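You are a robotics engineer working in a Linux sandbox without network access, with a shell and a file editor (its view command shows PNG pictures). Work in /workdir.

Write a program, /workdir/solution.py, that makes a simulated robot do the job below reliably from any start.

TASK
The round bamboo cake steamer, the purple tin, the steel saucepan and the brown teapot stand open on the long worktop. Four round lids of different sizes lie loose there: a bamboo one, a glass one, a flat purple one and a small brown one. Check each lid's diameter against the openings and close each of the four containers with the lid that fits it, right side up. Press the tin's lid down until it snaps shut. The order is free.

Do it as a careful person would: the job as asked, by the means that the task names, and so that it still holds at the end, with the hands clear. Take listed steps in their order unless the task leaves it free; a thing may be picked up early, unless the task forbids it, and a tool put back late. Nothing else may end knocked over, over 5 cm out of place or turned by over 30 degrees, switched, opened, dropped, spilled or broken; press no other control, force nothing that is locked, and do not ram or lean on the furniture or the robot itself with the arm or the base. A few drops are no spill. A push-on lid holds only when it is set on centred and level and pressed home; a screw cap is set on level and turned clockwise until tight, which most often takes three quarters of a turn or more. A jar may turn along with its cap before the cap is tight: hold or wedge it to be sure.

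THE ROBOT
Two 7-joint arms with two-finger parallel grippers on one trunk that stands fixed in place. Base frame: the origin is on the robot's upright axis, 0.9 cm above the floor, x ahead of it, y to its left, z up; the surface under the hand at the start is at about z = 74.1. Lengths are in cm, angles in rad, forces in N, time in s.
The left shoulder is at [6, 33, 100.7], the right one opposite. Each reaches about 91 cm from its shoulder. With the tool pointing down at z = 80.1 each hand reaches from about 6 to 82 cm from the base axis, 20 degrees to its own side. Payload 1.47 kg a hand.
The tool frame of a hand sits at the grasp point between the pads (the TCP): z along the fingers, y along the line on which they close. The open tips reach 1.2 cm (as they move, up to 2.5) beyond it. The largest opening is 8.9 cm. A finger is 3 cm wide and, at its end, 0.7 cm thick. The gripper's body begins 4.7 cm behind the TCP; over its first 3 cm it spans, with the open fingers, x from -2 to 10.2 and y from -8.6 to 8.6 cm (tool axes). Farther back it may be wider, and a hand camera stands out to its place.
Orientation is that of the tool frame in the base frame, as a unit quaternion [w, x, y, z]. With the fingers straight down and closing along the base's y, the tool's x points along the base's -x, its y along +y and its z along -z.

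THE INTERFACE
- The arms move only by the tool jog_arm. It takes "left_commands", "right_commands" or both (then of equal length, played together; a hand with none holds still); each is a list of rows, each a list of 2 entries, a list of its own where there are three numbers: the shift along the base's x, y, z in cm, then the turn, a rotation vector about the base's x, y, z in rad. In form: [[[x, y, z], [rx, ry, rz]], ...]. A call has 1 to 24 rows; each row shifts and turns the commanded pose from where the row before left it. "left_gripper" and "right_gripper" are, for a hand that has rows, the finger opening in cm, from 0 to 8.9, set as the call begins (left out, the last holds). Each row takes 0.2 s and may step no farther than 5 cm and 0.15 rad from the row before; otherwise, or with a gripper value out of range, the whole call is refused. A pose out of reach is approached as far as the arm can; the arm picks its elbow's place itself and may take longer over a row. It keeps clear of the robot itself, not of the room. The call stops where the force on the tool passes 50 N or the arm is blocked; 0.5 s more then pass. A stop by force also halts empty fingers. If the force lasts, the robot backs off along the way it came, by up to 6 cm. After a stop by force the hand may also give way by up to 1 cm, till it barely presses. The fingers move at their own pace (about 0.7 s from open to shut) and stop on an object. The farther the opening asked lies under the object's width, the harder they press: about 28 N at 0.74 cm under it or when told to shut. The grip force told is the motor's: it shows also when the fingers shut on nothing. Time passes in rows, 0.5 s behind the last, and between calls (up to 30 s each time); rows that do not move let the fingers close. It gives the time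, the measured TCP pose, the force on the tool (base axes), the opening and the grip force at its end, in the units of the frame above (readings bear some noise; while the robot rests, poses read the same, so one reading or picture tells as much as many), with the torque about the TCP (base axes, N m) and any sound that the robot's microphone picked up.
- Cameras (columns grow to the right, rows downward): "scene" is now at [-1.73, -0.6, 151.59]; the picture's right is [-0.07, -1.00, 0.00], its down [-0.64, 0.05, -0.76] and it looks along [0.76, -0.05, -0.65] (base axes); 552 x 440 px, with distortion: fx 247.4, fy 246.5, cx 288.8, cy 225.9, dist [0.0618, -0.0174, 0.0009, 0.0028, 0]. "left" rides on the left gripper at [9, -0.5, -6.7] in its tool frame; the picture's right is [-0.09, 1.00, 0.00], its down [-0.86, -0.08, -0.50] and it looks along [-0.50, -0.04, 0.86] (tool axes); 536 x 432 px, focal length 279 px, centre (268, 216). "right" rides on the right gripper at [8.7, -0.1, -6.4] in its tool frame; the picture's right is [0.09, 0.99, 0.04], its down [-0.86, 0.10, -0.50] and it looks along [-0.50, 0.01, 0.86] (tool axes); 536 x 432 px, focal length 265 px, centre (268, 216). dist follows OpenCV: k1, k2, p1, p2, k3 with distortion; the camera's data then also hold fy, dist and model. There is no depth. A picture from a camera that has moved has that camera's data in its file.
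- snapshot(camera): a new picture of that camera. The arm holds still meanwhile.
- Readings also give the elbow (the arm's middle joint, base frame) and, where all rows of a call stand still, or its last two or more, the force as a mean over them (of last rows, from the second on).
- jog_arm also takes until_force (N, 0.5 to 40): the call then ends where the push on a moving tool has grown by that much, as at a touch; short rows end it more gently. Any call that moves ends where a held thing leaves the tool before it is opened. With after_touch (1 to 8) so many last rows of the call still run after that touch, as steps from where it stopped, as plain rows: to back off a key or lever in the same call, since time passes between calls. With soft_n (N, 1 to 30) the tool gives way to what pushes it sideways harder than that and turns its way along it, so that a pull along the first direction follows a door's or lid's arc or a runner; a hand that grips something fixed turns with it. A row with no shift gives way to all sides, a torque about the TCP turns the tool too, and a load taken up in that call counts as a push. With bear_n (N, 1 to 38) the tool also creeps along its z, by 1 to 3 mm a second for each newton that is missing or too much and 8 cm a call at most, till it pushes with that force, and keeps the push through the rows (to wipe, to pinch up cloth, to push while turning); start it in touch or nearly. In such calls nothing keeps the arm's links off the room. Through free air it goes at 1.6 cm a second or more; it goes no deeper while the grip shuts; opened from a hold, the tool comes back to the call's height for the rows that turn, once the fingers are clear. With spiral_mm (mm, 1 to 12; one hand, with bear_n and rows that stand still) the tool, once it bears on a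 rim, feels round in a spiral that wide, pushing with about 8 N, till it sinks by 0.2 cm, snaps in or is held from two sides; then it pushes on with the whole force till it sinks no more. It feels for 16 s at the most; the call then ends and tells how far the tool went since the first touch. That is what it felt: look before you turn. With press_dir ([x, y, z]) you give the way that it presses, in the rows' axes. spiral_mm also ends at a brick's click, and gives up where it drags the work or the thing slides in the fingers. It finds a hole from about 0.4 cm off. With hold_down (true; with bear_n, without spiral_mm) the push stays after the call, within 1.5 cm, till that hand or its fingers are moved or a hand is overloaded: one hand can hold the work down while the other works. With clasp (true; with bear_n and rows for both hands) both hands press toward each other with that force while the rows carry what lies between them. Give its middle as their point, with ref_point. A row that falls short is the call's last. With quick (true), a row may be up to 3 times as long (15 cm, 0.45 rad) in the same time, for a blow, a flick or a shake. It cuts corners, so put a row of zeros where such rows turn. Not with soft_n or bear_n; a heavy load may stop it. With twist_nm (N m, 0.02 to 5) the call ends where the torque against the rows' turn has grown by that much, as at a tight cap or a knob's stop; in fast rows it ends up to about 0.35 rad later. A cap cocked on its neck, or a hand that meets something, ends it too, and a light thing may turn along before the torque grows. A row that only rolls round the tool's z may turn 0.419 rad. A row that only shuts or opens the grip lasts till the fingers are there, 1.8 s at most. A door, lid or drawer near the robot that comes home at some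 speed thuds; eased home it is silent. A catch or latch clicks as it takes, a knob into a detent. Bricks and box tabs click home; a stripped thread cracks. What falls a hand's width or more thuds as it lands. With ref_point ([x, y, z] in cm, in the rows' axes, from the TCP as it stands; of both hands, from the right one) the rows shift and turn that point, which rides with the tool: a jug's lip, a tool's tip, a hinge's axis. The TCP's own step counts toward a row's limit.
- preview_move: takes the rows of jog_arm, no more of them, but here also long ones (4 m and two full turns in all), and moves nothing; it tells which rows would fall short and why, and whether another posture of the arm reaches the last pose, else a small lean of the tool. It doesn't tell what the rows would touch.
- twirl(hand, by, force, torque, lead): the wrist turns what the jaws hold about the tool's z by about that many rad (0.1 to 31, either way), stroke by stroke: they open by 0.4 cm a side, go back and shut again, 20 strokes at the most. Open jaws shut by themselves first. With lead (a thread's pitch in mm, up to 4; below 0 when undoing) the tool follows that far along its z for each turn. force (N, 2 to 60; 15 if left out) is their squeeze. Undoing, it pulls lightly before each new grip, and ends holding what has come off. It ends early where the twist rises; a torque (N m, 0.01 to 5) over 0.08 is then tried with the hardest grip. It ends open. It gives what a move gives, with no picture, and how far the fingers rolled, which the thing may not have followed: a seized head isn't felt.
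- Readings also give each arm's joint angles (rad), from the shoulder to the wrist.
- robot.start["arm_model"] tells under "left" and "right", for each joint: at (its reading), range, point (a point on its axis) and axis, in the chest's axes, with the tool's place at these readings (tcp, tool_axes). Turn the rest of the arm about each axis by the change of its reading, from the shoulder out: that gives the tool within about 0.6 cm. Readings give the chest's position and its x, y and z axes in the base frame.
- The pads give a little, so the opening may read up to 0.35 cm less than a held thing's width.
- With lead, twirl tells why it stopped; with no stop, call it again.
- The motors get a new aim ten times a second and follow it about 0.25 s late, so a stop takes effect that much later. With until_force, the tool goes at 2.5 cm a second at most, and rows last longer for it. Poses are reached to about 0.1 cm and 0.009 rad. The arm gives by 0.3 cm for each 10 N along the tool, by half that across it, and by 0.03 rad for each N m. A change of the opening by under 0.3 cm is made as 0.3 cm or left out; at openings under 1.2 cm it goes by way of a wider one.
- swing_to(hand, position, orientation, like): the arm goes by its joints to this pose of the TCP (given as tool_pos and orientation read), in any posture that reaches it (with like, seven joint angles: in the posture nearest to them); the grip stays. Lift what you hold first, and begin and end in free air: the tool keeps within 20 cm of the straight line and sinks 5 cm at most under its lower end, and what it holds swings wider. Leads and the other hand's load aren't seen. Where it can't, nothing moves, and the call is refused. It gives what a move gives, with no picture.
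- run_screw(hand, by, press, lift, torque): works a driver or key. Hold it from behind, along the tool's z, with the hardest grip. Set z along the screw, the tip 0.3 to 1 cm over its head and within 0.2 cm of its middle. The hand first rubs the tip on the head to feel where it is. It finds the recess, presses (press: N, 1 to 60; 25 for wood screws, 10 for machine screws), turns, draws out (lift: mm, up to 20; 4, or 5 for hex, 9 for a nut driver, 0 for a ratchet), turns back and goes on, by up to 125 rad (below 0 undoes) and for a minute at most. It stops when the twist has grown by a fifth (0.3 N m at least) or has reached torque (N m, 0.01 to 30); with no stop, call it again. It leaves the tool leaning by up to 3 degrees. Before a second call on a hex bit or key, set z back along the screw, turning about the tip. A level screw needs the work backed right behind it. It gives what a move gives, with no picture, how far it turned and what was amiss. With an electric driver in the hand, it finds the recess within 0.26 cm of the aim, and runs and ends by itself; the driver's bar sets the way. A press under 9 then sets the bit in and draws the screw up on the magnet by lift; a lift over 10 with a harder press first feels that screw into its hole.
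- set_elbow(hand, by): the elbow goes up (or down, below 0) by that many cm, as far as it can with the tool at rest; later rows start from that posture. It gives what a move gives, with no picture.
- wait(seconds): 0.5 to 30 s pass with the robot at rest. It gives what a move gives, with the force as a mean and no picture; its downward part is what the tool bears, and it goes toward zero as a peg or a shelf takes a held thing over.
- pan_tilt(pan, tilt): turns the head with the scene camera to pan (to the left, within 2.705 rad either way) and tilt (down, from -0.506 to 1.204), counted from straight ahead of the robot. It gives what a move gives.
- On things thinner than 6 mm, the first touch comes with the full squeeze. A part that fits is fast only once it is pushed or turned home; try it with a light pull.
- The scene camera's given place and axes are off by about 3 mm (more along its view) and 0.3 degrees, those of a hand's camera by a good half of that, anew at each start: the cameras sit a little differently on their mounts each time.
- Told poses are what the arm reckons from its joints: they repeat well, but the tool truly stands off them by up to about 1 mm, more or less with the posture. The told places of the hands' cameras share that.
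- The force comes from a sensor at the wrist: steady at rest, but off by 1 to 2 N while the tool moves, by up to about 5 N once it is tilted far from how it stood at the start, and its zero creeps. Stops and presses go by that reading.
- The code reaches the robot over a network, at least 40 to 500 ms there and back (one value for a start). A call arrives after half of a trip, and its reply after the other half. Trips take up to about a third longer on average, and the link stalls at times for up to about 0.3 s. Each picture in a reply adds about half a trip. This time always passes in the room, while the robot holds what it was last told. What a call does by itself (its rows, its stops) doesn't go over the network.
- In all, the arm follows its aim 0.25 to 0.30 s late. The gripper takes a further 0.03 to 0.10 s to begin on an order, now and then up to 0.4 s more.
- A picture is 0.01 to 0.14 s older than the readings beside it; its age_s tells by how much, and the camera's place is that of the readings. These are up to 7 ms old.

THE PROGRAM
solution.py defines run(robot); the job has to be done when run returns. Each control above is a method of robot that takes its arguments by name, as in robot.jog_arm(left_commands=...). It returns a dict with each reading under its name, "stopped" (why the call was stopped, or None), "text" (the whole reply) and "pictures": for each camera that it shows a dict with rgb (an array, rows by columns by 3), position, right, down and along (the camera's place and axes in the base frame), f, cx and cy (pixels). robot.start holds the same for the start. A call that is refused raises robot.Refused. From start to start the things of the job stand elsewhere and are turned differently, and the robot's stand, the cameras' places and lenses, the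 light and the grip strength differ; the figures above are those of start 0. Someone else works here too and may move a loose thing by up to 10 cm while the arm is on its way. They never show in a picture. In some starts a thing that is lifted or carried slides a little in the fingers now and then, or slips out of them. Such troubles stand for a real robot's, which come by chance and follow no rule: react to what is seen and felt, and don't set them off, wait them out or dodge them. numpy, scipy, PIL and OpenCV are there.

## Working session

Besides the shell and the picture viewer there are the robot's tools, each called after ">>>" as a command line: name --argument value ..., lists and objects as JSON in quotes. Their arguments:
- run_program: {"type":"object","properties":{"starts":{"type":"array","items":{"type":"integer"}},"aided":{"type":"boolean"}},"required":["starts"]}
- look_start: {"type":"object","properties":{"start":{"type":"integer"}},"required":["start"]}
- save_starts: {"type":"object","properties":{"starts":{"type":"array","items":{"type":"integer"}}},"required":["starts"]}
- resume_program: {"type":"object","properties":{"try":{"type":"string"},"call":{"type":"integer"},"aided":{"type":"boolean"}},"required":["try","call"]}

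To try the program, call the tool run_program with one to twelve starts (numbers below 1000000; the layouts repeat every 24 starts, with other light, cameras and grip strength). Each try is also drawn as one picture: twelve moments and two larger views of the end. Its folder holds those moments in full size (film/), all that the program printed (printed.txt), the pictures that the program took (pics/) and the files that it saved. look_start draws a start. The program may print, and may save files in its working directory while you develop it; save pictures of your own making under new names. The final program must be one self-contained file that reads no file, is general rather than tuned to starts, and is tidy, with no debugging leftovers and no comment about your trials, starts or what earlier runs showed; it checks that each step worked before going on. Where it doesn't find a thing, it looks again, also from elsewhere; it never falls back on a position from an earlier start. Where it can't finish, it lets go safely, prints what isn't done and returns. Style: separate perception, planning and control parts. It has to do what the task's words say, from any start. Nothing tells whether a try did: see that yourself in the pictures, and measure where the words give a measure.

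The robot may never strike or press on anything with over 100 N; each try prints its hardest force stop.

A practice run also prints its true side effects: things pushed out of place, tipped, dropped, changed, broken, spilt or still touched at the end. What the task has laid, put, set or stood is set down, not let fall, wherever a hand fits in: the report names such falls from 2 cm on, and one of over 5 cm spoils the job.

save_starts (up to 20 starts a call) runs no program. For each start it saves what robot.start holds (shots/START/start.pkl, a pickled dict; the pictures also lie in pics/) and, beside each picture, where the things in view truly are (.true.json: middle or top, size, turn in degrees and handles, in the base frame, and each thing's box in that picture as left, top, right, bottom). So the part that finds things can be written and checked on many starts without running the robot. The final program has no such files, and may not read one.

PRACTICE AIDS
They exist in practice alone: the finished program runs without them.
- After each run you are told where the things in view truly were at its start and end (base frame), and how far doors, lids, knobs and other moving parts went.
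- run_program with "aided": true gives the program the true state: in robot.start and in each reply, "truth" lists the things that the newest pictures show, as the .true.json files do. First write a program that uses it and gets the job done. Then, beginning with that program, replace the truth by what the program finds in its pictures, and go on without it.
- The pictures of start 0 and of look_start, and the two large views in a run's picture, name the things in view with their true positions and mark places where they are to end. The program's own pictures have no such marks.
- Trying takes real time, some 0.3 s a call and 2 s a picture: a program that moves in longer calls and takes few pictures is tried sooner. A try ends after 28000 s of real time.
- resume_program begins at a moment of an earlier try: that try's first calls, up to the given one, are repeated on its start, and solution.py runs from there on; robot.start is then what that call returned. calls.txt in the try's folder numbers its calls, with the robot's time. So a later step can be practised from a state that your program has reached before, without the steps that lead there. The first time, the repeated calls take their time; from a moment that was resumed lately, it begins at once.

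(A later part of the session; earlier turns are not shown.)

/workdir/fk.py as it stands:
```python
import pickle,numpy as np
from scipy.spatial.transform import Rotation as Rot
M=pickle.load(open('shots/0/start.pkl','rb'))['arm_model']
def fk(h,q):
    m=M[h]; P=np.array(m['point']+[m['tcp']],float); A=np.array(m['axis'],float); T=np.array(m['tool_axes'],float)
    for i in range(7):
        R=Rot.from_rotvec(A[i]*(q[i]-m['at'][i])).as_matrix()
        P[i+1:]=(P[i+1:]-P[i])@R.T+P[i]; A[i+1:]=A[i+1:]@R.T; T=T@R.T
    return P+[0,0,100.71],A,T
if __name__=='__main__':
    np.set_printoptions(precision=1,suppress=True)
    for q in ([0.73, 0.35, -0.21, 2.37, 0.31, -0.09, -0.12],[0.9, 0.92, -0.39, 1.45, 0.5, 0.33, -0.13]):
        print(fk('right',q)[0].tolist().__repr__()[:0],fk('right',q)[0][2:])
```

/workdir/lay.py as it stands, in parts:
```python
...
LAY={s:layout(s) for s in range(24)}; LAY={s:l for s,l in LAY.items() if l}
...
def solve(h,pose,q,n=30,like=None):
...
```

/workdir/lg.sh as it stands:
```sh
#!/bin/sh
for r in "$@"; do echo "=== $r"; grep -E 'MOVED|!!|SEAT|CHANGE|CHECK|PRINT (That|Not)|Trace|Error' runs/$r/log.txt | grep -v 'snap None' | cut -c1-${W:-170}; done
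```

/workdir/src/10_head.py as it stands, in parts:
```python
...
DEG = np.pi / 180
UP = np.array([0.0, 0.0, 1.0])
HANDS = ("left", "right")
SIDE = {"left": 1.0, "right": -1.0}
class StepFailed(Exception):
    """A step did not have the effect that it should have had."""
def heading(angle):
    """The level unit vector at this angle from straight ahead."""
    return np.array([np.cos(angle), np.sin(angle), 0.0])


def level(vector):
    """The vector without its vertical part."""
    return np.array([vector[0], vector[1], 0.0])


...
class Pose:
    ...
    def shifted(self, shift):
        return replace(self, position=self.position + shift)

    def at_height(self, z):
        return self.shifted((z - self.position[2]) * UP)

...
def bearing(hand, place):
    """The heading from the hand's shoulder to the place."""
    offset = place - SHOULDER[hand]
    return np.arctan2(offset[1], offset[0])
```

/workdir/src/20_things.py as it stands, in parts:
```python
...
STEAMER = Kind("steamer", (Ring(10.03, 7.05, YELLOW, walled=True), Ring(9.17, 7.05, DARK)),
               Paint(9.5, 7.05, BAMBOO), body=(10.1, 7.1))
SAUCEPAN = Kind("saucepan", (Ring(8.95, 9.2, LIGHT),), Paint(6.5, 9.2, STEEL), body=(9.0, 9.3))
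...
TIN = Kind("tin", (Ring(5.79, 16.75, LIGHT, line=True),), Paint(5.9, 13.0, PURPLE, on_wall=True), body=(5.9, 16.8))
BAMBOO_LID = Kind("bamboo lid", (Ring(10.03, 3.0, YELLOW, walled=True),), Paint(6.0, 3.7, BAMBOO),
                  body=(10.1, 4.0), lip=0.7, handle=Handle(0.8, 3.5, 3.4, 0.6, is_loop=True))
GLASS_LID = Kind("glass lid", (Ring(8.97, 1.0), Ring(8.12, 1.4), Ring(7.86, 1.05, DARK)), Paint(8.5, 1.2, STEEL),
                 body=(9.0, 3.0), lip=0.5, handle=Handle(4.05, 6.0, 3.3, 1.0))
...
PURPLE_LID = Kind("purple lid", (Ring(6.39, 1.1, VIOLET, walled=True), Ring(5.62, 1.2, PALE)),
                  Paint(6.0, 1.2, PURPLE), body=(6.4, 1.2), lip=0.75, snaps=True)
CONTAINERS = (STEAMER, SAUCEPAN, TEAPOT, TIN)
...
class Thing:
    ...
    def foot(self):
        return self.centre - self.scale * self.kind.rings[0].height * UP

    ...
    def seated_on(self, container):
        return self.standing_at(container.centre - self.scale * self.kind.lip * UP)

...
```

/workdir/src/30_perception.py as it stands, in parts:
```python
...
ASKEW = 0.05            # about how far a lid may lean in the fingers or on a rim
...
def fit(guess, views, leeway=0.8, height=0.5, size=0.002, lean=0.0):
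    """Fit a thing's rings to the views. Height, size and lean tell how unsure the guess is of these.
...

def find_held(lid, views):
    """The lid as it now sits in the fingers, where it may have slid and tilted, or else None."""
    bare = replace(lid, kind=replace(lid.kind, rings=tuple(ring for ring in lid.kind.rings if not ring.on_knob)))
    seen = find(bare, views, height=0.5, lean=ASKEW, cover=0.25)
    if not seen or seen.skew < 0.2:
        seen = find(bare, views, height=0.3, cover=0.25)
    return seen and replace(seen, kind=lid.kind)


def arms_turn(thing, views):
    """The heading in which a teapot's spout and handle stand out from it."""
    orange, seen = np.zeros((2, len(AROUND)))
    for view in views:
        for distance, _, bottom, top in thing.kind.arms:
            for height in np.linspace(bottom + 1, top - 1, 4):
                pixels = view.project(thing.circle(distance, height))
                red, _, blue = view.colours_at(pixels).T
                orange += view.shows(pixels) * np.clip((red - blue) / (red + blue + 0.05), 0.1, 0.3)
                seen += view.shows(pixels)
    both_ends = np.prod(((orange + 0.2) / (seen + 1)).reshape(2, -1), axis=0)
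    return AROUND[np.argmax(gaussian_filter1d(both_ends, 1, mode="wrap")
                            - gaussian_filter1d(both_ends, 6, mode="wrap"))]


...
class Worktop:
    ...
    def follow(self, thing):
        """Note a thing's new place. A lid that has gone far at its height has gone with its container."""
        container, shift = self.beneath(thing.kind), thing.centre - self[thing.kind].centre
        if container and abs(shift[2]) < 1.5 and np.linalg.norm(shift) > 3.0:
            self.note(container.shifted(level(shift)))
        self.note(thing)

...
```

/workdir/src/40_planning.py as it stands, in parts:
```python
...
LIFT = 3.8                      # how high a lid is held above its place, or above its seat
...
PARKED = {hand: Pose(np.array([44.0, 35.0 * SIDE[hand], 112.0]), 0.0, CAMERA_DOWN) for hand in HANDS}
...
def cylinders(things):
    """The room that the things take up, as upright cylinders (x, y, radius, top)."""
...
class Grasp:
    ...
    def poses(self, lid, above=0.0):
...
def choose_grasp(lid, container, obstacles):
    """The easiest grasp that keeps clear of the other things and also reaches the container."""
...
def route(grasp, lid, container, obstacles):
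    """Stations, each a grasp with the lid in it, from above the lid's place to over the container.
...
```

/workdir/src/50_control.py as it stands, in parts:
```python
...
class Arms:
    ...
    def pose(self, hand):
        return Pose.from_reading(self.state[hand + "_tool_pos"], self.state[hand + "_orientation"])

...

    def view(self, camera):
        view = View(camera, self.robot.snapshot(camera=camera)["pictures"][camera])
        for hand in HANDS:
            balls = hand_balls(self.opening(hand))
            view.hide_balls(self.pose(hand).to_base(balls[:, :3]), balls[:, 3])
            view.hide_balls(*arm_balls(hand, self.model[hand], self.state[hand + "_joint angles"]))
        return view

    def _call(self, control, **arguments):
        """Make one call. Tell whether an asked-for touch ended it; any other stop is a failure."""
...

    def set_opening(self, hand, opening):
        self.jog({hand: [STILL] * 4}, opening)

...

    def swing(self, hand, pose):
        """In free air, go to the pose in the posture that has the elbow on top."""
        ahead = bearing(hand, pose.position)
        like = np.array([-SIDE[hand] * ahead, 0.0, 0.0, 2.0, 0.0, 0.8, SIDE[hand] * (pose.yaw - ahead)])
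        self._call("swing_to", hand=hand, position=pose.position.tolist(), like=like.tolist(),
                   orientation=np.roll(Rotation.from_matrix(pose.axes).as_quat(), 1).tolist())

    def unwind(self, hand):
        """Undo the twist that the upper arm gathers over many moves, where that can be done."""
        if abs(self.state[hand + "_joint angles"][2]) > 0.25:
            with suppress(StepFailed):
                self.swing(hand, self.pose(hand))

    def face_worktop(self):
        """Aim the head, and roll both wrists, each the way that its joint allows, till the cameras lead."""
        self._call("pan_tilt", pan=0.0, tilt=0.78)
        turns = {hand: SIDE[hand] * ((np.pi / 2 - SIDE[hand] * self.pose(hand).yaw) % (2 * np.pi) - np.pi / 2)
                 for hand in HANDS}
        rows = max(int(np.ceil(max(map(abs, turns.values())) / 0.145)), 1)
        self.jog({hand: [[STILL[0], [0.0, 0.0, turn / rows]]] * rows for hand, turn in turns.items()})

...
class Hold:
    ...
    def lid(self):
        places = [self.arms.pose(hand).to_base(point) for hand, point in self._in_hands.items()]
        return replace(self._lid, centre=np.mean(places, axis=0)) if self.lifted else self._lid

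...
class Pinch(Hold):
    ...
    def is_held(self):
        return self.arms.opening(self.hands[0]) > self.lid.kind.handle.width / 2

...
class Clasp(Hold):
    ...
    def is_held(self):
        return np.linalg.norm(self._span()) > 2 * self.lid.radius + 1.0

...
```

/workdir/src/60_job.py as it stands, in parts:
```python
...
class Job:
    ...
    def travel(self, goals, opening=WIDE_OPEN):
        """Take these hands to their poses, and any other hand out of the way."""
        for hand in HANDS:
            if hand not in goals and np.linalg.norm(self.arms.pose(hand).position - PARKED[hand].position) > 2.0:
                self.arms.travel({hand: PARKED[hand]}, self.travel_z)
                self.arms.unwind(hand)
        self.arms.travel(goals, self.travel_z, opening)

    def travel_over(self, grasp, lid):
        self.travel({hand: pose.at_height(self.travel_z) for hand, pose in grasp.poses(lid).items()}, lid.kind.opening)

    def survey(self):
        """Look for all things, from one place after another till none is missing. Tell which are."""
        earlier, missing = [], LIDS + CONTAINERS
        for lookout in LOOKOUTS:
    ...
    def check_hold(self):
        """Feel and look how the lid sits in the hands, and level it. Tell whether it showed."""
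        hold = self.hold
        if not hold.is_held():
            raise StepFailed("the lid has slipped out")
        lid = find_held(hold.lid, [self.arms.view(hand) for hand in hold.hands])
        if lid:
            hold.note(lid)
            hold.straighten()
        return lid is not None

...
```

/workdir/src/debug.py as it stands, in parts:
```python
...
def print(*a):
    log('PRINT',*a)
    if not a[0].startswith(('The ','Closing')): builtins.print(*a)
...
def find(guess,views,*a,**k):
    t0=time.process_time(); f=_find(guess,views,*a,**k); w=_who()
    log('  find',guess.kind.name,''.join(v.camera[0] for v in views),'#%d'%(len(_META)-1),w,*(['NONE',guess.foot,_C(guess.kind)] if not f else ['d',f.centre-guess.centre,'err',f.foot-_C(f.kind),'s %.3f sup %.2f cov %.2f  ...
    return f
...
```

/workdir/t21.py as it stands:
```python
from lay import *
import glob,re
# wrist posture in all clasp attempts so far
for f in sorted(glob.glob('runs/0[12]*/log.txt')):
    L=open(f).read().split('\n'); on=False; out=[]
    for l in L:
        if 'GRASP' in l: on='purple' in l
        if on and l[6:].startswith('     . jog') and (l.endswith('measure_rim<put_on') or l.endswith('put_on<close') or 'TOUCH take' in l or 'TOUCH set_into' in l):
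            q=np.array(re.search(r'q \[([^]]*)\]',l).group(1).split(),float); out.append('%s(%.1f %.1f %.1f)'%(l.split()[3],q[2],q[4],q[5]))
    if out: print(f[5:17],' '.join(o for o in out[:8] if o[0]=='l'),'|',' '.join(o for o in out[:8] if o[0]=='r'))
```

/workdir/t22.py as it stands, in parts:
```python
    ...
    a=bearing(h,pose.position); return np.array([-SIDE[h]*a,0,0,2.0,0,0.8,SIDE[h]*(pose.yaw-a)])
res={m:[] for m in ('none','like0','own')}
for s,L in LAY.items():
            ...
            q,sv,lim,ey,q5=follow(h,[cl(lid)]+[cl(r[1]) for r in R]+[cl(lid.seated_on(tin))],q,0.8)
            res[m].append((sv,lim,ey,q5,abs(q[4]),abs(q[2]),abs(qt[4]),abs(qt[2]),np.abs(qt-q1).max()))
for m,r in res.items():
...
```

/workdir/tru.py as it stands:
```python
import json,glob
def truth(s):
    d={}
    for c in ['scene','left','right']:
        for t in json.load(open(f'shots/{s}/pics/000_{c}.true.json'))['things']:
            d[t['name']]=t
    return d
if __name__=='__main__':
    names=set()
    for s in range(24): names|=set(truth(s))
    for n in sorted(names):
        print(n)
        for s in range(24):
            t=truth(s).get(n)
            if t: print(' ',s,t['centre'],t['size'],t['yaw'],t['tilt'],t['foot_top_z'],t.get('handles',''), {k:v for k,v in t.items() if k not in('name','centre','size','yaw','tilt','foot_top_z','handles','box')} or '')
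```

```bash
cd /workdir && python - <<'EOF'
s=open('t22.py').read()
s=s.replace("('none','like0','own')","('own','own3','over3')")
s=s.replace("            qt=q\n","""            if m=='own3':
                for _ in range(3):
                    if abs(q[4])>0.3: lk=q.copy(); lk[6]+=lk[4]; lk[4]=0; q=solve(h,top,lk,60,like=lk)[0]
            if m=='over3':
                q=follow(h,[PARKED[h],over.at_height(z)],q0)[0]
                for _ in range(3):
                    if abs(q[4])>0.2: lk=q.copy(); lk[6]+=lk[4]; lk[4]=0; q=solve(h,over.at_height(z),lk,60,like=lk)[0]
                q=follow(h,[over.at_height(z),over,top],q)[0]
            qt=q
""")
s=s.replace("            res[m].append","            if m=='own3' and (abs(q[4])>1.3 or lim<0): print(s,rep,h,lid.centre[:2],tin.centre[:2],round(g.yaw/DEG),round(g.tilt/DEG),top.position,'q1',q1,'qt',qt,'end',q,'%.2f'%lim)\n            res[m].append")
open('t22.py','w').write(s)
EOF
OMP_NUM_THREADS=1 python t22.py | sed -E 's/ +/ /g'; python -c "
from fk import M; print(M['left']['range'])"
```

```text
4 1 right [41.52 4.06] [76.7 -5.1] 0 45 [55.87 -9.05 98.17] q1 [ 0.13 -0.02 0.47 2.33 1.31 -0.04 -0.78] qt [ 0.31 -0.02 0.28 2.33 1.3 -0.04 -0.78] end [ 0.07 0.89 0.21 0.9 3.35 -0.59 -3.18] -0.54
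5 1 right [51.22 -0.68] [74.6 -6.6] 0 45 [ 59.68 -12.2 97.47] q1 [ 0.15 0.05 0.33 2.24 1.36 0.03 -0.93] qt [-0.18 0.06 0.67 2.25 1.32 0.01 -0.91] end [-0.26 0.87 0.89 1.2 2.4 -0.52 -2.56] -0.09
6 0 left [47.8 11.3] [74.4 -1.2] 0 45 [59.69 14.87 97.87] q1 [-0.54 0.01 0.97 2.27 1.34 0.08 -0.95] qt [-0.68 0.02 1.1 2.28 1.33 0.08 -0.95] end [-0.03 0.92 0.83 1.06 2.28 -0.58 -2.38] 0.13
7 1 left [43.98 0.25] [73.1 -1.1] 0 45 [54.59 9.04 97.67] q1 [-0.36 -0.07 0.97 2.34 1.48 -0.01 -0.92] qt [-0.07 -0.05 0.69 2.34 1.46 -0.04 -0.91] end [ 0.31 0.75 -0.08 1.14 3.66 -0.48 -3.29] -0.61
7 1 right [43.98 0.25] [73.1 -1.1] 0 45 [54.59 -9.55 97.67] q1 [-0.07 -0.06 0.68 2.35 1.48 -0.02 -0.93] qt [ 0.17 -0.05 0.44 2.35 1.46 -0.04 -0.92] end [ 0.07 0.75 0.37 1.16 3.04 -0.45 -2.88] -0.34
12 1 left [41.87 2.63] [73.4 3.8] 0 45 [57.33 12.51 97.97] q1 [ 0.07 -0.03 0.43 2.32 1.38 0.04 -0.92] qt [ 0.21 -0.03 0.29 2.32 1.38 0.04 -0.92] end [ 0.02 0.49 0.37 1.86 0.62 0.01 -0.4 ] -0.23
14 2 right [49. 5.] [ 71.39 -13.84] 0 45 [ 58.95 -12.93 96.27] q1 [ 0.44 0.05 0.03 2.25 1.55 0.05 -1.11] qt [ 0.36 0.05 0.12 2.25 1.54 0.04 -1.11] end [-0.64 0.87 1.21 1.56 2.06 -0.49 -2.36] -0.29
17 0 left [47.1 17.5] [75.4 11.6] 0 45 [57.41 24.59 97.37] q1 [ 0.1 -0.13 0.07 2.41 1.39 0.28 -1.15] qt [ 0.5 -0.14 -0.31 2.42 1.34 0.23 -1.13] end [ 0.45 0.5 -0.29 1.74 1.34 0.34 -0.99] 0.49
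19 2 left [51.1 6.7] [74.55 4.3 ] 0 45 [59.59 15.1 96.87] q1 [-0.05 0.03 0.47 2.27 1.45 0.08 -1.06] qt [-0.15 0.03 0.57 2.27 1.44 0.08 -1.06] end [-0.33 1.03 1.24 1.27 1.83 -0.67 -2.19] 0.10
21 0 right [51.5 -1.1] [ 75.8 -13.7] 0 45 [ 62.33 -16.17 97.57] q1 [ 0.26 0.08 0.1 2.2 1.33 0.13 -0.98] qt [-0.07 0.08 0.44 2.2 1.29 0.11 -0.96] end [-0.5 1.06 1.28 1.2 2.05 -0.68 -2.55] -0.06
21 1 right [44.91 -5.63] [ 75.8 -13.7] 0 45 [ 60.05 -18.97 97.57] q1 [ 0.22 -0.02 0.09 2.29 1.38 0.17 -1.06] qt [ 0.27 -0.02 0.04 2.29 1.38 0.17 -1.06] end [ 0.18 0.48 -0.01 1.75 1.19 0.28 -0.95] -0.01
22 0 left [51. 10.8] [79.2 1.3] 0 45 [60.09 16.93 97.27] q1 [-0.5 0.02 0.87 2.27 1.4 0.12 -1.04] qt [-0.6 0.02 0.97 2.27 1.39 0.12 -1.04] end [ 0.14 1.35 1.56 0.29 1.72 -0.97 -2.78] 0.19
23 2 left [45.6 14.9] [66.24 0.35] 0 45 [53.89 18.14 96.77] q1 [ 0.02 -0.19 0.36 2.47 1.57 0.17 -1.15] qt [ 1.27 -0.33 -1.02 2.66 -0.01 -0.15 0.1 ] end [ 3.1 -0.37 -2.67 2.15 0.14 -0.17 0.12] -0.04
own 144 sv lim ey maxq5 endq5 endq3 topq5 topq3 swing
[[ 0.01 -1.24 19.83 0.1 0. 0. 0. 0.01 0. ]
 [ 0.04 -0.04 24.29 0.14 0.02 0.02 0. 0.07 0.03]
 [ 0.07 0.3 29.2 0.21 0.11 0.15 0.01 0.31 0.13]
 [ 0.1 0.49 32.5 0.35 0.18 0.26 0.03 0.58 0.41]
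 [ 0.12 0.69 36.22 0.73 0.42 0.41 0.21 0.95 0.92]
 [ 0.17 0.89 43.38 3.07 1.64 0.97 1.46 1.34 1.51]
 [ 0.26 0.96 51.95 4.29 4.29 2.67 1.54 1.98 1.92]]
own3 144 sv lim ey maxq5 endq5 endq3 topq5 topq3 swing
[[ 0.02 -0.61 19.83 0.03 0.01 0. 0. 0.01 0. ]
 [ 0.04 -0.04 23.85 0.12 0.02 0.02 0.01 0.04 0. ]
 [ 0.07 0.32 29.2 0.2 0.09 0.1 0.02 0.32 0.08]
 [ 0.1 0.5 32.58 0.38 0.18 0.28 0.06 0.65 0.47]
 [ 0.12 0.69 37.26 0.66 0.42 0.42 0.22 1.02 0.96]
 [ 0.18 0.89 43.42 3.06 1.82 1.52 1.46 1.37 1.52]
 [ 0.26 0.98 51.99 3.67 3.66 2.67 1.54 1.98 1.73]]
over3 144 sv lim ey maxq5 endq5 endq3 topq5 topq3 swing
[[ 0.01 -0.02 20.7 0.1 0. 0. 0. 0.01 0. ]
 [ 0.04 0.2 23.85 0.18 0.05 0.04 0.03 0.09 0. ]
 [ 0.07 0.35 28.29 0.35 0.12 0.11 0.14 0.46 0.24]
 [ 0.1 0.52 34.68 0.45 0.22 0.27 0.22 0.84 0.55]
 [ 0.14 0.7 41.88 0.6 0.37 0.42 0.33 1.46 1.12]
 [ 0.2 0.89 51.37 0.8 0.64 0.68 0.44 2.01 1.79]
 [ 0.25 0.98 54.55 3.06 1.28 0.93 1.56 2.21 2.19]]
[[-3.05433, 3.05433], [-2.02458, 2.05949], [-3.05433, 3.05433], [-0.05236, 3.15905], [-3.05433, 3.05433], [-1.65806, 3.10669], [-3.05433, 3.05433]]
```

```bash
cd /workdir && cat > t26.py <<'EOF'
from lay import *
import sys
rng=np.random.default_rng(0)
def like0(h,pose):
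    a=bearing(h,pose.position); return np.array([-SIDE[h]*a,0,0,2.0,0,0.8,SIDE[h]*(pose.yaw-a)])
res={}
for s,L in LAY.items():
  for rep in range(3):
    L2=dict(L)
    if rep==1: L2[PURPLE_LID]=L[PURPLE_LID].shifted(8*heading(rng.uniform(0,6.3)))
    if rep==2: L2[TIN]=L[TIN].shifted(6*heading(rng.choice([0,np.pi])+rng.uniform(-.5,.5)))
    lid,tin=L2[PURPLE_LID],L2[TIN]
    obs=cylinders([L2[k] for k in CONTAINERS]+[L[BAMBOO_LID].seated_on(L[STEAMER]),L[GLASS_LID].seated_on(L[SAUCEPAN])])
    try: g=choose_grasp(lid,tin,obs)
    except StepFailed: print('nograsp',s,rep,tin.centre); continue
    R=[r[1] for r in route(g,lid,tin,obs)]; z=tin.foot[2]+25
    d=level(tin.centre-lid.centre); late=R[-1].shifted(-14.5*d/np.linalg.norm(d))
    paths={'slope':R,'late':[R[0],late.shifted(-8*UP),late,R[-1]]}
    for h in HANDS:
      q0=solve(h,PARKED[h],like0(h,PARKED[h]),like=like0(h,PARKED[h]))[0]
      over=g.poses(lid.seated_on(tin),LIFT)[h]
      qo=follow(h,[PARKED[h],over.at_height(z)],q0)[0]
      def cl(l): 
            p=g.poses(l)[h].shifted(-SIDE[h]*1.5*heading(g.yaw+np.pi/2)); return replace(p,yaw=p.yaw+SIDE[h]*0.8*DEG,tilt=p.tilt-0.4*DEG,roll=p.roll+SIDE[h]*0.7*DEG)
      for tgt in (9,0.5,0.2,0.0):
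        q1=qo
        for _ in range(3):
            if q1[4]>tgt+0.15: lk=q1.copy(); lk[6]+=lk[4]-tgt; lk[4]=tgt; q1=solve(h,over.at_height(z),lk,30,like=lk)[0]
        for pn,P in paths.items():
            q,_,_,ey0,_=follow(h,[over.at_height(z),over]+[g.poses(p)[h] for p in P[-2:0:-1]]+[g.poses(lid,7)[h],g.poses(lid)[h],cl(lid)],q1)
            q,sv,lim,ey,q5=follow(h,[cl(lid)]+[cl(r) for r in P]+[cl(lid.seated_on(tin))],q,0.8)
            res.setdefault((h,pn,tgt),[]).append((sv,lim,max(ey,ey0),q5,abs(q[4])))
for m,r in sorted(res.items()):
    r=np.array(r); print(m,len(r),'sv',np.percentile(r[:,0],[0,10,50]),'lim<.05',(r[:,1]<0.05).sum(),'ey',np.percentile(r[:,2],[50,90,100]),'flip',(r[:,3]>1.6).sum(),'bad end',(r[:,4]>1.6).sum())
EOF
OMP_NUM_THREADS=1 python t26.py
```

```text
('left', 'late', 0.0) 72 sv [0.05 0.09 0.13] lim<.05 1 ey [42.83 51.94 57.31] flip 0 bad end 0
('left', 'late', 0.2) 72 sv [0.05 0.07 0.11] lim<.05 1 ey [46.27 55.64 58.64] flip 1 bad end 1
('left', 'late', 0.5) 72 sv [0.   0.02 0.1 ] lim<.05 5 ey [40.43 50.46 58.97] flip 36 bad end 31
('left', 'late', 9) 72 sv [0.   0.02 0.1 ] lim<.05 2 ey [36.5  49.21 58.41] flip 36 bad end 16
('left', 'slope', 0.0) 72 sv [0.04 0.07 0.12] lim<.05 1 ey [44.97 52.91 57.61] flip 0 bad end 0
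('left', 'slope', 0.2) 72 sv [0.   0.06 0.09] lim<.05 1 ey [48.11 55.88 58.85] flip 7 bad end 3
('left', 'slope', 0.5) 72 sv [0.01 0.04 0.08] lim<.05 5 ey [38.05 48.61 58.29] flip 43 bad end 16
('left', 'slope', 9) 72 sv [0.01 0.04 0.08] lim<.05 4 ey [36.21 48.54 53.64] flip 43 bad end 11
('right', 'late', 0.0) 72 sv [0.02 0.06 0.12] lim<.05 1 ey [32.09 37.27 40.63] flip 0 bad end 0
('right', 'late', 0.2) 72 sv [0.01 0.06 0.11] lim<.05 0 ey [31.43 36.98 40.32] flip 1 bad end 1
('right', 'late', 0.5) 72 sv [0.   0.04 0.09] lim<.05 4 ey [30.79 39.56 46.45] flip 9 bad end 8
('right', 'late', 9) 72 sv [0.   0.03 0.1 ] lim<.05 13 ey [30.77 37.76 44.59] flip 21 bad end 18
('right', 'slope', 0.0) 72 sv [0.01 0.04 0.08] lim<.05 1 ey [32.25 37.3  40.63] flip 0 bad end 0
('right', 'slope', 0.2) 72 sv [0.   0.03 0.07] lim<.05 0 ey [31.05 37.4  41.34] flip 2 bad end 2
('right', 'slope', 0.5) 72 sv [0.   0.02 0.06] lim<.05 8 ey [29.54 38.66 44.05] flip 20 bad end 18
('right', 'slope', 9) 72 sv [0.01 0.02 0.06] lim<.05 14 ey [29.54 37.21 44.05] flip 29 bad end 26
```

```bash
cd /workdir && python - <<'EOF'
p='src/50_control.py'; s=open(p).read()
old=s[s.index('    def swing(self'):s.index('    def face_worktop')]
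new='''    def swing(self, hand, pose, like=None):
        """In free air, go to the pose in about this posture, or else in the one that has the elbow on top."""
        if like is None:
            ahead = bearing(hand, pose.position)
            like = np.array([-SIDE[hand] * ahead, 0.0, 0.0, 2.0, 0.0, 0.8, SIDE[hand] * (pose.yaw - ahead)])
        self._call("swing_to", hand=hand, position=pose.position.tolist(), like=like.tolist(),
                   orientation=np.roll(Rotation.from_matrix(pose.axes).as_quat(), 1).tolist())

    def unwind_upper_arm(self, hand):
        """Undo the twist that the upper arm gathers over many moves, where that can be done."""
        if abs(self.angles(hand)[2]) > 0.25:
            with suppress(StepFailed):
                self.swing(hand, self.pose(hand))

    def unwind_forearm(self, hand):
        """Undo the forearm's twist, so that the wrist can bend through straight without spinning round."""
        with suppress(StepFailed):
            for _ in range(3):
                if abs(twist := self.angles(hand)[4]) > 0.15:
                    self.swing(hand, self.pose(hand), self.angles(hand) + [0, 0, 0, 0, -twist, 0, twist])

'''
s=s.replace(old,new)
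s=s.replace('''    def view(self, camera):''','''    def angles(self, hand):
        return np.array(self.state[hand + "_joint angles"], float)

    def view(self, camera):''')
s=s.replace('self.model[hand], self.state[hand + "_joint angles"]))','self.model[hand], self.angles(hand)))')
s=s.replace('''    def set_opening(self''','''    def settle(self):
        self._call("wait", seconds=0.5)

    def set_opening(self''')
open(p,'w').write(s)
p='src/60_job.py'; s=open(p).read()
s=s.replace("self.arms.unwind(hand)","self.arms.unwind_upper_arm(hand)")
s=s.replace('''grasp.poses(lid).items()}, lid.kind.opening)
''','''grasp.poses(lid).items()}, lid.kind.opening)
        if not lid.kind.handle:
            for hand in HANDS:
                self.arms.unwind_forearm(hand)
''')
s=s.replace('''        hold = self.hold
        if not hold.is_held():
            raise StepFailed("the lid has slipped out")''','''        hold = self.hold
        self.arms.settle()
        if not hold.is_held():
            raise StepFailed("the lid has slipped out")''')
open(p,'w').write(s)
p='src/30_perception.py'; s=open(p).read()
old=s[s.index('def find_held'):s.index('def arms_turn')]
new='''def find_held(lid, views):
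    """The lid as it now sits in the fingers, or else None.

    A container's outline can pass for its edge, so it counts as unmoved unless it has clearly slid down or tilted.
    """
    bare = replace(lid, kind=replace(lid.kind, rings=tuple(ring for ring in lid.kind.rings if not ring.on_knob)))
    seen = find(bare, views, height=0.5, lean=ASKEW, cover=0.25)
    if not seen or seen.skew < 0.2:
        seen = find(bare, views, height=0.3, cover=0.25)
    unmoved = fit(bare, views, leeway=0.1, height=0.05)
    has_slid = seen and seen.support > unmoved.support + 0.1 and seen.centre[2] < lid.centre[2] + 0.2
    if not has_slid and unmoved.support > 0.55 and unmoved.cover > 0.25:
        seen = unmoved
    return seen and replace(seen, kind=lid.kind)


'''
s=s.replace(old,new); open(p,'w').write(s)
EOF
./build.sh debug.py
```

```text
1569 /workdir/solution.py
```

>>> run_program --starts '[11,13,16,17,18,19]' --aided true

```text
start 11: the program ran to its end; ended at 373 s after 269 calls; force stops 0; side effects: none; picture: runs/022_start11/film.png
truly, at the start (base frame, cm): steamer lid middle [53.7, 34.4, 77.9], turned 130.0 degrees; bamboo steamer middle [78.0, 15.2, 78.9], turned -104.0 degrees; purple milk powder tin middle [81.2, -2.2, 83.7], turned 174.0 degrees; teapot lid middle [66.7, -0.7, 77.3], turned -179.0 degrees; teapot middle [53.3, -36.8, 81.3], turned -111.0 degrees; saucepan lid middle [52.3, -15.9, 78.2], turned -94.0 degrees; saucepan middle [85.8, -25.8, 80.2], turned -7.0 degrees; tin lid middle [51.8, 6.2, 75.9], turned -94.0 degrees
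truly, at the end (base frame, cm): steamer lid middle [78.0, 15.2, 84.2], turned 166.0 degrees; bamboo steamer middle [78.0, 15.2, 78.9], turned -104.0 degrees; purple milk powder tin middle [81.2, -2.2, 83.7], turned 174.0 degrees; teapot lid middle [53.4, -37.1, 88.2], turned 133.0 degrees; teapot middle [53.3, -36.8, 81.3], turned -111.0 degrees; saucepan lid middle [77.6, -24.8, 86.9], turned -77.0 degrees; saucepan middle [85.8, -25.8, 80.2], turned -7.0 degrees; spray bottle trigger middle [74.6, 50.0, 97.8], turned to -0.0 degrees (shut 0.0, open 20.0); measuring jug middle [55.7, -60.0, 82.6], turned -123.0 degrees
truly, parts that move: spray bottle trigger turns from 0 (shut) to 20 (open) degrees: -0 at the start, -0 to -0 on the way, -0 at the end; dish soap pump slides from 0 (shut) to 13 (open) mm: -0 at the start, -0 to -0 on the way, -0 at the end; top drawer slides from 0 (shut) to 380 (open) mm: 0 at the start, 0 to 0 on the way, 0 at the end; right sink cupboard door turns from 0 (shut) to 88 (open) degrees: 0 at the start, 0 to 0 on the way, 0 at the end; rice cooker heat dial turns from 210 (shut) to 0 (open) degrees: 210 at the start, 210 to 210 on the way, 210 at the end; dial turns from 0 (shut) to 355 (open) degrees: 0 at the start, 0 to 0 on the way, 0 at the end; middle drawer slides from 0 (shut) to 380 (open) mm: 0 at the start, 0 to 0 on the way, 0 at the end; food cupboard door turns from 0 (shut) to 88 (open) degrees: 0 at the start, 0 to 0 on the way, 0 at the end
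That did not work: the glass lid seems to have been moved.
All four containers are closed.

start 13: the program ran to its end; ended at 320 s after 240 calls; force stops 0; side effects: none; picture: runs/022_start13/film.png
truly, at the start (base frame, cm): steamer lid middle [51.6, 36.3, 78.5], turned 27.0 degrees; bamboo steamer middle [78.9, 16.9, 79.5], turned -87.0 degrees; purple milk powder tin middle [78.0, -1.1, 84.3], turned 178.0 degrees; teapot lid middle [65.3, -2.0, 77.9], turned -88.0 degrees; teapot middle [54.7, -36.6, 81.9], turned -84.0 degrees; saucepan lid middle [54.7, -16.3, 78.9], turned -88.0 degrees; saucepan middle [89.8, -24.7, 80.8], turned -4.0 degrees; tin lid middle [52.1, 5.6, 76.5], turned -88.0 degrees
truly, at the end (base frame, cm): steamer lid middle [78.8, 16.9, 84.8], turned -12.0 degrees; bamboo steamer middle [78.9, 16.9, 79.5], turned -87.0 degrees; purple milk powder tin middle [78.0, -1.1, 84.3], turned 178.0 degrees; teapot lid middle [54.9, -36.8, 88.8], turned -120.0 degrees; teapot middle [54.7, -36.6, 81.9], turned -84.0 degrees; saucepan lid middle [81.4, -24.2, 87.5], turned -56.0 degrees; saucepan middle [89.8, -24.7, 80.8], turned -4.0 degrees; measuring jug middle [66.8, -51.1, 83.2], turned -102.0 degrees
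truly, parts that move: spray bottle trigger turns from 0 (shut) to 20 (open) degrees: -0 at the start, -0 to -0 on the way, -0 at the end; dish soap pump slides from 0 (shut) to 13 (open) mm: -0 at the start, -0 to -0 on the way, -0 at the end; top drawer slides from 0 (shut) to 380 (open) mm: 0 at the start, 0 to 0 on the way, 0 at the end; right sink cupboard door turns from 0 (shut) to 88 (open) degrees: 0 at the start, 0 to 0 on the way, 0 at the end; rice cooker heat dial turns from 210 (shut) to 0 (open) degrees: 210 at the start, 210 to 210 on the way, 210 at the end; dial turns from 0 (shut) to 355 (open) degrees: 0 at the start, 0 to 0 on the way, 0 at the end; middle drawer slides from 0 (shut) to 380 (open) mm: 0 at the start, 0 to 0 on the way, 0 at the end; food cupboard door turns from 0 (shut) to 88 (open) degrees: 0 at the start, 0 to 0 on the way, 0 at the end
All four containers are closed.

start 16: the program ran to its end; ended at 366 s after 245 calls; force stops 0; side effects: none; picture: runs/022_start16/film.png
truly, at the start (base frame, cm): steamer lid middle [49.0, 38.0, 77.7], turned 169.0 degrees; bamboo steamer middle [73.6, 20.1, 78.7], turned -102.0 degrees; purple milk powder tin middle [73.1, -1.5, 83.5], turned -94.0 degrees; teapot lid middle [58.7, 3.6, 77.1], turned -72.0 degrees; teapot middle [46.8, -30.0, 81.1], turned -179.0 degrees; saucepan lid middle [46.4, -11.7, 78.0], turned -94.0 degrees; saucepan middle [80.5, -22.9, 80.0], turned -12.0 degrees; tin lid middle [45.9, 10.3, 75.7], turned -94.0 degrees
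truly, at the end (base frame, cm): steamer lid middle [73.7, 20.0, 84.0], turned 169.0 degrees; bamboo steamer middle [73.6, 20.1, 78.7], turned -102.0 degrees; purple milk powder tin middle [73.1, -1.5, 83.5], turned -94.0 degrees; teapot lid middle [46.7, -29.9, 88.0], turned -102.0 degrees; teapot middle [46.8, -30.0, 81.1], turned -179.0 degrees; saucepan lid middle [72.3, -21.1, 86.6], turned -108.0 degrees; saucepan middle [80.5, -22.9, 80.0], turned -12.0 degrees; measuring jug middle [48.2, -55.5, 82.4], turned -68.0 degrees; spray bottle trigger middle [70.9, 58.2, 97.6], turned to -0.0 degrees (shut 0.0, open 20.0); spray bottle middle [72.0, 54.7, 88.6], turned -72.0 degrees
truly, parts that move: spray bottle trigger turns from 0 (shut) to 20 (open) degrees: -0 at the start, -0 to -0 on the way, -0 at the end; dish soap pump slides from 0 (shut) to 13 (open) mm: -0 at the start, -0 to -0 on the way, -0 at the end; top drawer slides from 0 (shut) to 380 (open) mm: 0 at the start, 0 to 0 on the way, 0 at the end; right sink cupboard door turns from 0 (shut) to 88 (open) degrees: 0 at the start, 0 to 0 on the way, 0 at the end; rice cooker heat dial turns from 210 (shut) to 0 (open) degrees: 210 at the start, 210 to 210 on the way, 210 at the end; dial turns from 0 (shut) to 355 (open) degrees: 0 at the start, 0 to 0 on the way, 0 at the end; middle drawer slides from 0 (shut) to 380 (open) mm: 0 at the start, 0 to 0 on the way, 0 at the end; food cupboard door turns from 0 (shut) to 88 (open) degrees: 0 at the start, 0 to 0 on the way, 0 at the end
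All four containers are closed.

start 17: the program ran to its end; ended at 339 s after 239 calls; force stops 0; side effects: none; picture: runs/022_start17/film.png
truly, at the start (base frame, cm): steamer lid middle [45.4, 41.4, 77.8], turned 20.0 degrees; bamboo steamer middle [72.6, 30.1, 78.8], turned -76.0 degrees; purple milk powder tin middle [75.4, 11.6, 83.6], turned -37.0 degrees; teapot lid middle [60.9, 10.9, 77.2], turned -84.0 degrees; teapot middle [53.5, -25.4, 81.1], turned -76.0 degrees; saucepan lid middle [51.4, -4.2, 78.1], turned -84.0 degrees; saucepan middle [85.3, -10.8, 80.1], turned -1.0 degrees; tin lid middle [47.1, 17.5, 75.8], turned -84.0 degrees
truly, at the end (base frame, cm): steamer lid middle [72.6, 30.0, 84.1], turned -3.0 degrees; bamboo steamer middle [72.6, 30.1, 78.8], turned -76.0 degrees; purple milk powder tin middle [75.4, 11.6, 83.6], turned -37.0 degrees; teapot lid middle [53.7, -25.8, 88.1], turned -129.0 degrees; teapot middle [53.5, -25.4, 81.1], turned -76.0 degrees; saucepan lid middle [77.0, -10.8, 86.8], turned -106.0 degrees; saucepan middle [85.3, -10.8, 80.1], turned -1.0 degrees; measuring jug middle [68.1, -41.7, 82.4], turned -63.0 degrees; tin lid middle [75.4, 11.6, 91.7], turned -83.0 degrees
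truly, parts that move: top drawer slides from 0 (shut) to 380 (open) mm: 0 at the start, 0 to 0 on the way, 0 at the end; right sink cupboard door turns from 0 (shut) to 88 (open) degrees: 0 at the start, 0 to 0 on the way, 0 at the end; middle drawer slides from 0 (shut) to 380 (open) mm: 0 at the start, 0 to 0 on the way, 0 at the end; rice cooker heat dial turns from 210 (shut) to 0 (open) degrees: 210 at the start, 210 to 210 on the way, 210 at the end; dial turns from 0 (shut) to 355 (open) degrees: 0 at the start, 0 to 0 on the way, 0 at the end; food cupboard door turns from 0 (shut) to 88 (open) degrees: 0 at the start, 0 to 0 on the way, 0 at the end
All four containers are closed.

start 18: the program ran to its end; ended at 325 s after 261 calls; force stops 0; side effects: none; picture: runs/022_start18/film.png
truly, at the start (base frame, cm): steamer lid middle [47.3, 42.1, 78.2], turned 94.0 degrees; bamboo steamer middle [70.6, 23.9, 79.2], turned -75.0 degrees; purple milk powder tin middle [74.7, 5.0, 84.0], turned -128.0 degrees; teapot lid middle [60.8, 4.2, 77.7], turned -84.0 degrees; teapot middle [54.8, -32.7, 81.6], turned -90.0 degrees; saucepan lid middle [51.5, -11.0, 78.6], turned -84.0 degrees; saucepan middle [87.2, -16.6, 80.5], turned -2.0 degrees; tin lid middle [47.0, 10.7, 76.3], turned -84.0 degrees; measuring jug middle [68.0, -45.7, 82.9], turned -103.0 degrees
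truly, at the end (base frame, cm): steamer lid middle [70.6, 23.9, 84.5], turned 172.0 degrees; bamboo steamer middle [70.6, 23.9, 79.2], turned -75.0 degrees; purple milk powder tin middle [74.7, 5.1, 84.0], turned -128.0 degrees; teapot lid middle [54.9, -32.8, 88.6], turned -136.0 degrees; teapot middle [54.8, -32.7, 81.6], turned -91.0 degrees; saucepan lid middle [78.8, -16.3, 87.2], turned -96.0 degrees; saucepan middle [87.2, -16.6, 80.5], turned -2.0 degrees; spray bottle trigger middle [63.3, 58.3, 98.2], turned to -0.0 degrees (shut 0.0, open 20.0); measuring jug middle [68.0, -45.7, 82.9], turned -103.0 degrees; spray bottle middle [66.3, 56.3, 89.1], turned -33.0 degrees
truly, parts that move: spray bottle trigger turns from 0 (shut) to 20 (open) degrees: -0 at the start, -0 to -0 on the way, -0 at the end; top drawer slides from 0 (shut) to 380 (open) mm: 0 at the start, 0 to 0 on the way, 0 at the end; right sink cupboard door turns from 0 (shut) to 88 (open) degrees: 0 at the start, 0 to 0 on the way, 0 at the end; middle drawer slides from 0 (shut) to 380 (open) mm: 0 at the start, 0 to 0 on the way, 0 at the end; rice cooker heat dial turns from 210 (shut) to 0 (open) degrees: 210 at the start, 210 to 210 on the way, 210 at the end; dial turns from 0 (shut) to 355 (open) degrees: 0 at the start, 0 to 0 on the way, 0 at the end; food cupboard door turns from 0 (shut) to 88 (open) degrees: 0 at the start, 0 to 0 on the way, 0 at the end
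That did not work: the bamboo lid seems to have been moved.
All four containers are closed.

start 19: the program ran to its end; ended at 345 s after 239 calls; force stops 0; side effects: none; picture: runs/022_start19/film.png
truly, at the start (base frame, cm): steamer lid middle [48.5, 33.2, 77.2], turned 20.0 degrees; bamboo steamer middle [76.1, 18.5, 78.2], turned -94.0 degrees; purple milk powder tin middle [79.6, -1.9, 83.1], turned -87.0 degrees; teapot lid middle [66.0, 0.9, 76.7], turned -82.0 degrees; teapot middle [59.5, -33.0, 80.6], turned -78.0 degrees; saucepan lid middle [54.2, -15.2, 77.6], turned -87.0 degrees; saucepan middle [87.7, -23.3, 79.5], turned -8.0 degrees; tin lid middle [51.1, 6.7, 75.3], turned -87.0 degrees
truly, at the end (base frame, cm): steamer lid middle [76.2, 18.5, 83.6], turned -12.0 degrees; bamboo steamer middle [76.1, 18.5, 78.2], turned -94.0 degrees; purple milk powder tin middle [79.6, -1.9, 83.1], turned -87.0 degrees; teapot lid middle [59.5, -33.4, 87.6], turned -126.0 degrees; teapot middle [59.5, -33.0, 80.6], turned -79.0 degrees; saucepan lid middle [79.5, -22.3, 86.2], turned -59.0 degrees; saucepan middle [87.7, -23.3, 79.5], turned -8.0 degrees; spray bottle trigger middle [67.6, 56.2, 97.2], turned to -0.0 degrees (shut 0.0, open 20.0); spray bottle middle [69.0, 52.8, 88.1], turned -68.0 degrees; measuring jug middle [68.7, -53.1, 81.9], turned -86.0 degrees
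truly, parts that move: spray bottle trigger turns from 0 (shut) to 20 (open) degrees: -0 at the start, -0 to -0 on the way, -0 at the end; dish soap pump slides from 0 (shut) to 13 (open) mm: -0 at the start, -0 to -0 on the way, -0 at the end; top drawer slides from 0 (shut) to 380 (open) mm: 0 at the start, 0 to 0 on the way, 0 at the end; right sink cupboard door turns from 0 (shut) to 88 (open) degrees: 0 at the start, 0 to 0 on the way, 0 at the end; rice cooker heat dial turns from 210 (shut) to 0 (open) degrees: 210 at the start, 210 to 210 on the way, 210 at the end; dial turns from 0 (shut) to 355 (open) degrees: 0 at the start, 0 to 0 on the way, 0 at the end; middle drawer slides from 0 (shut) to 380 (open) mm: 0 at the start, 0 to 0 on the way, 0 at the end; food cupboard door turns from 0 (shut) to 88 (open) degrees: 0 at the start, 0 to 0 on the way, 0 at the end
All four containers are closed.
```

```bash
cd /workdir && ./lg.sh 022_start{11,13,16,17,18,19} | grep -v -E '(SEAT|CHECK) (bamboo|glass|purple) lid True'; OMP_NUM_THREADS=1 python t21.py | grep ^022; grep -h 'swing.*travel_over' runs/022*/log.txt | sed -E 's/ +/ /g' | cut -c1-170 | head -12
```

```text
=== 022_start11
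 108.1 MOVED saucepan lid [52.3, -15.9, 78.2] [52.2, -21.5, 78.2] tilt 0 yaw -94.0 -95.0 view_past_lid<expect_unmoved
 108.1   CHANGE glass lid #36 0.88 off 5.5
 108.1 PRINT That did not work: the glass lid seems to have been moved.
 210.1   CHANGE saucepan #70 0.25 off 0.2
 247.6 SEAT brown lid True believed [ 0.05  0.04 -0.08] true [ 0.14  0.07 14.78]
 254.4 CHECK brown lid True lean 2.4 dz -0.15 true [ 0.24  0.07 10.88] 0
=== 022_start13
 138.0   CHANGE saucepan #44 0.25 off 0.1
 202.2 SEAT brown lid True believed [0.13 0.07 0.08] true [-0.04 -0.   14.65]
 208.8 CHECK brown lid True lean 0.8 dz 0.17 true [ 0.16  0.2  10.88] 0
=== 022_start16
 227.4 SEAT brown lid True believed [-0.02  0.03 -0.11] true [ 0.3   0.11 14.68]
 234.7 CHECK brown lid True lean 1.4 dz -0.22 true [ 0.3   0.11 10.88] 0
=== 022_start17
 214.2 SEAT brown lid True believed [ 0.03 -0.01 -0.01] true [ 0.    0.09 14.72]
 221.1 CHECK brown lid True lean 1.7 dz -0.03 true [ 0.1  -0.01 10.92] 0
=== 022_start18
  38.3 MOVED steamer lid [47.3, 42.1, 78.2] [51.8, 36.0, 78.2] tilt 0 yaw 94.0 94.0 view_past_lid<expect_unmoved
  38.3   CHANGE bamboo lid #14 0.83 off 7.5
  38.3 PRINT That did not work: the bamboo lid seems to have been moved.
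 216.4 SEAT brown lid True believed [ 0.02 -0.06 -0.06] true [ 0.1   0.   14.85]
 220.7 MOVED teapot lid [54.9, -33.2, 88.6] [54.9, -32.8, 88.6] tilt 0 yaw -140.0 -136.0 is_seated<is_seated
 222.3 CHECK brown lid True lean 0.9 dz -0.06 true [ 0.11  0.3  10.95] 0
=== 022_start19
 222.0 SEAT brown lid True believed [-0.07 -0.04  0.14] true [ 0.02 -0.01 14.55]
 229.4 CHECK brown lid True lean 1.4 dz 0.23 true [-0.08 -0.01 10.95] 0
022_start11/ l(0.3 0.1 0.2) l(1.3 0.4 -0.1) l(1.0 0.2 -0.9) l(0.2 0.1 0.1) | r(0.4 0.1 0.2) r(0.6 0.2 -0.1) r(0.4 0.3 -0.8) r(0.3 0.3 0.1)
022_start13/ l(0.4 0.1 0.1) l(1.1 0.4 -0.1) l(0.9 0.2 -0.8) l(0.3 0.1 0.1) | r(0.5 0.1 0.1) r(0.6 0.2 -0.1) r(0.4 0.3 -0.8) r(0.3 0.3 0.1)
022_start16/ l(0.4 0.1 0.0) l(1.6 0.2 -0.1) l(0.8 -0.0 -1.0) l(0.3 -0.2 -0.0) | r(0.5 0.1 0.0) r(0.6 0.3 -0.1) r(0.4 0.5 -0.9) r(0.0 1.1 0.1)
022_start17/ l(0.8 0.1 0.1) l(1.9 0.2 -0.0) l(0.9 -0.3 -0.8) l(0.8 -0.4 0.0) | r(0.1 0.1 0.1) r(-0.5 -0.0 -0.1) r(-0.5 0.2 -0.6) r(-0.0 0.3 0.1)
022_start18/ l(0.6 0.1 0.1) l(2.2 0.2 -0.1) l(1.0 0.1 -0.9) l(0.5 0.1 -0.0) | r(0.3 0.1 0.1) r(-0.7 0.1 -0.1) r(-0.5 0.0 -0.7) r(0.1 0.5 0.0)
022_start19/ l(0.3 0.1 0.2) l(1.4 0.3 -0.1) l(0.9 0.2 -0.9) l(0.3 0.1 0.1) | r(0.4 0.1 0.2) r(0.5 0.3 -0.1) r(0.4 0.3 -0.8) r(0.3 0.4 0.1)
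 261.6 . swing l [ 80.25 6.98 100.59] ytr [-11.9 44.6 -19.8] F [ 0.8 0.3 -0.6] w 0.0 q [0.1 0.7 0.3 1.4 0.1 0.3 0.1] e [ 28. 29. 121.] travel_over<measure_rim
 263.1 . swing r [ 80.15 -11.64 100.68] ytr [12.1 45.1 19.7] F [-0.7 0.4 -0.3] w 0.0 q [ 0. 0.6 0.3 1.5 0.3 0.3 -0.1] e [ 27. -31. 122.] travel_over<measure_rim
 264.2 . swing r [ 80.16 -11.66 100.68] ytr [12. 45. 19.8] F [-1. 0.7 -0.1] w 0.0 q [-0.1 0.6 0.4 1.5 0.1 0.3 0. ] e [ 27. -32. 122.] travel_over<measure_rim
 218.7 . swing l [ 76.36 7.85 101.31] ytr [-11.9 45. -19.9] F [ 0. -1.5 0.3] w 0.0 q [0. 0.5 0.4 1.6 0.1 0.2 0.1] e [ 25. 31. 124.] travel_over<measure_rim
 219.9 . swing r [ 76.33 -10.83 101.2 ] ytr [11.9 45. 19.7] F [-0.1 -1.1 0.6] w 0.0 q [-0.1 0.5 0.4 1.7 0.2 0.2 0. ] e [ 24. -32. 124.] travel_over<measure_rim
 220.9 . swing r [ 76.33 -10.79 101.19] ytr [11.9 45.1 19.8] F [-0.1 -0.8 0.6] w 0.0 q [-0.1 0.5 0.5 1.7 0.1 0.2 0.1] e [ 24. -33. 124.] travel_over<measure_rim
 243.2 . swing l [ 72.56 8.01 100.09] ytr [-11.9 45. -19.7] F [ 0. -0.7 0.2] w 0.0 q [-0. 0.4 0.4 1.8 0.1 0.1 0.1] e [ 22. 31. 125.] travel_over<measure_rim
 244.8 . swing r [ 72.62 -10.74 100.1 ] ytr [12. 44.7 19.9] F [ 0.1 -0.4 0.4] w 0.0 q [-0. 0.4 0.4 1.9 0.3 0.1 -0.1] e [ 22. -32. 126.] travel_over<measure_rim
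 246.1 . swing r [ 72.65 -10.72 100.07] ytr [11.8 44.6 19.8] F [ 0.3 -0.2 0.1] w 0.0 q [-0.2 0.4 0.5 1.9 0.1 0.1 0. ] e [ 22. -33. 126.] travel_over<measure_rim
 229.3 . swing l [ 74.83 20.82 100.22] ytr [-11.7 44.9 -20. ] F [-0.1 0.4 0.5] w 0.0 q [-0.4 0.4 0.7 1.8 0.4 0.2 -0.3] e [ 22. 37. 126.] travel_over<measure_rim
 230.9 . swing l [ 74.8 20.81 100.17] ytr [-11.8 45. -19.9] F [-0.2 0. 0.3] w 0.0 q [-0.6 0.5 0.8 1.8 0.1 0.2 -0.1] e [ 22. 39. 125.] travel_over<measure_rim
 229.0 . swing l [ 74.43 14.46 100.66] ytr [-11.6 44.6 -19.6] F [-1.1 -1.5 2.1] w 0.0 q [-0.2 0.4 0.5 1.8 0.3 0.2 -0.2] e [ 22. 33. 126.] travel_over<measure_rim
```

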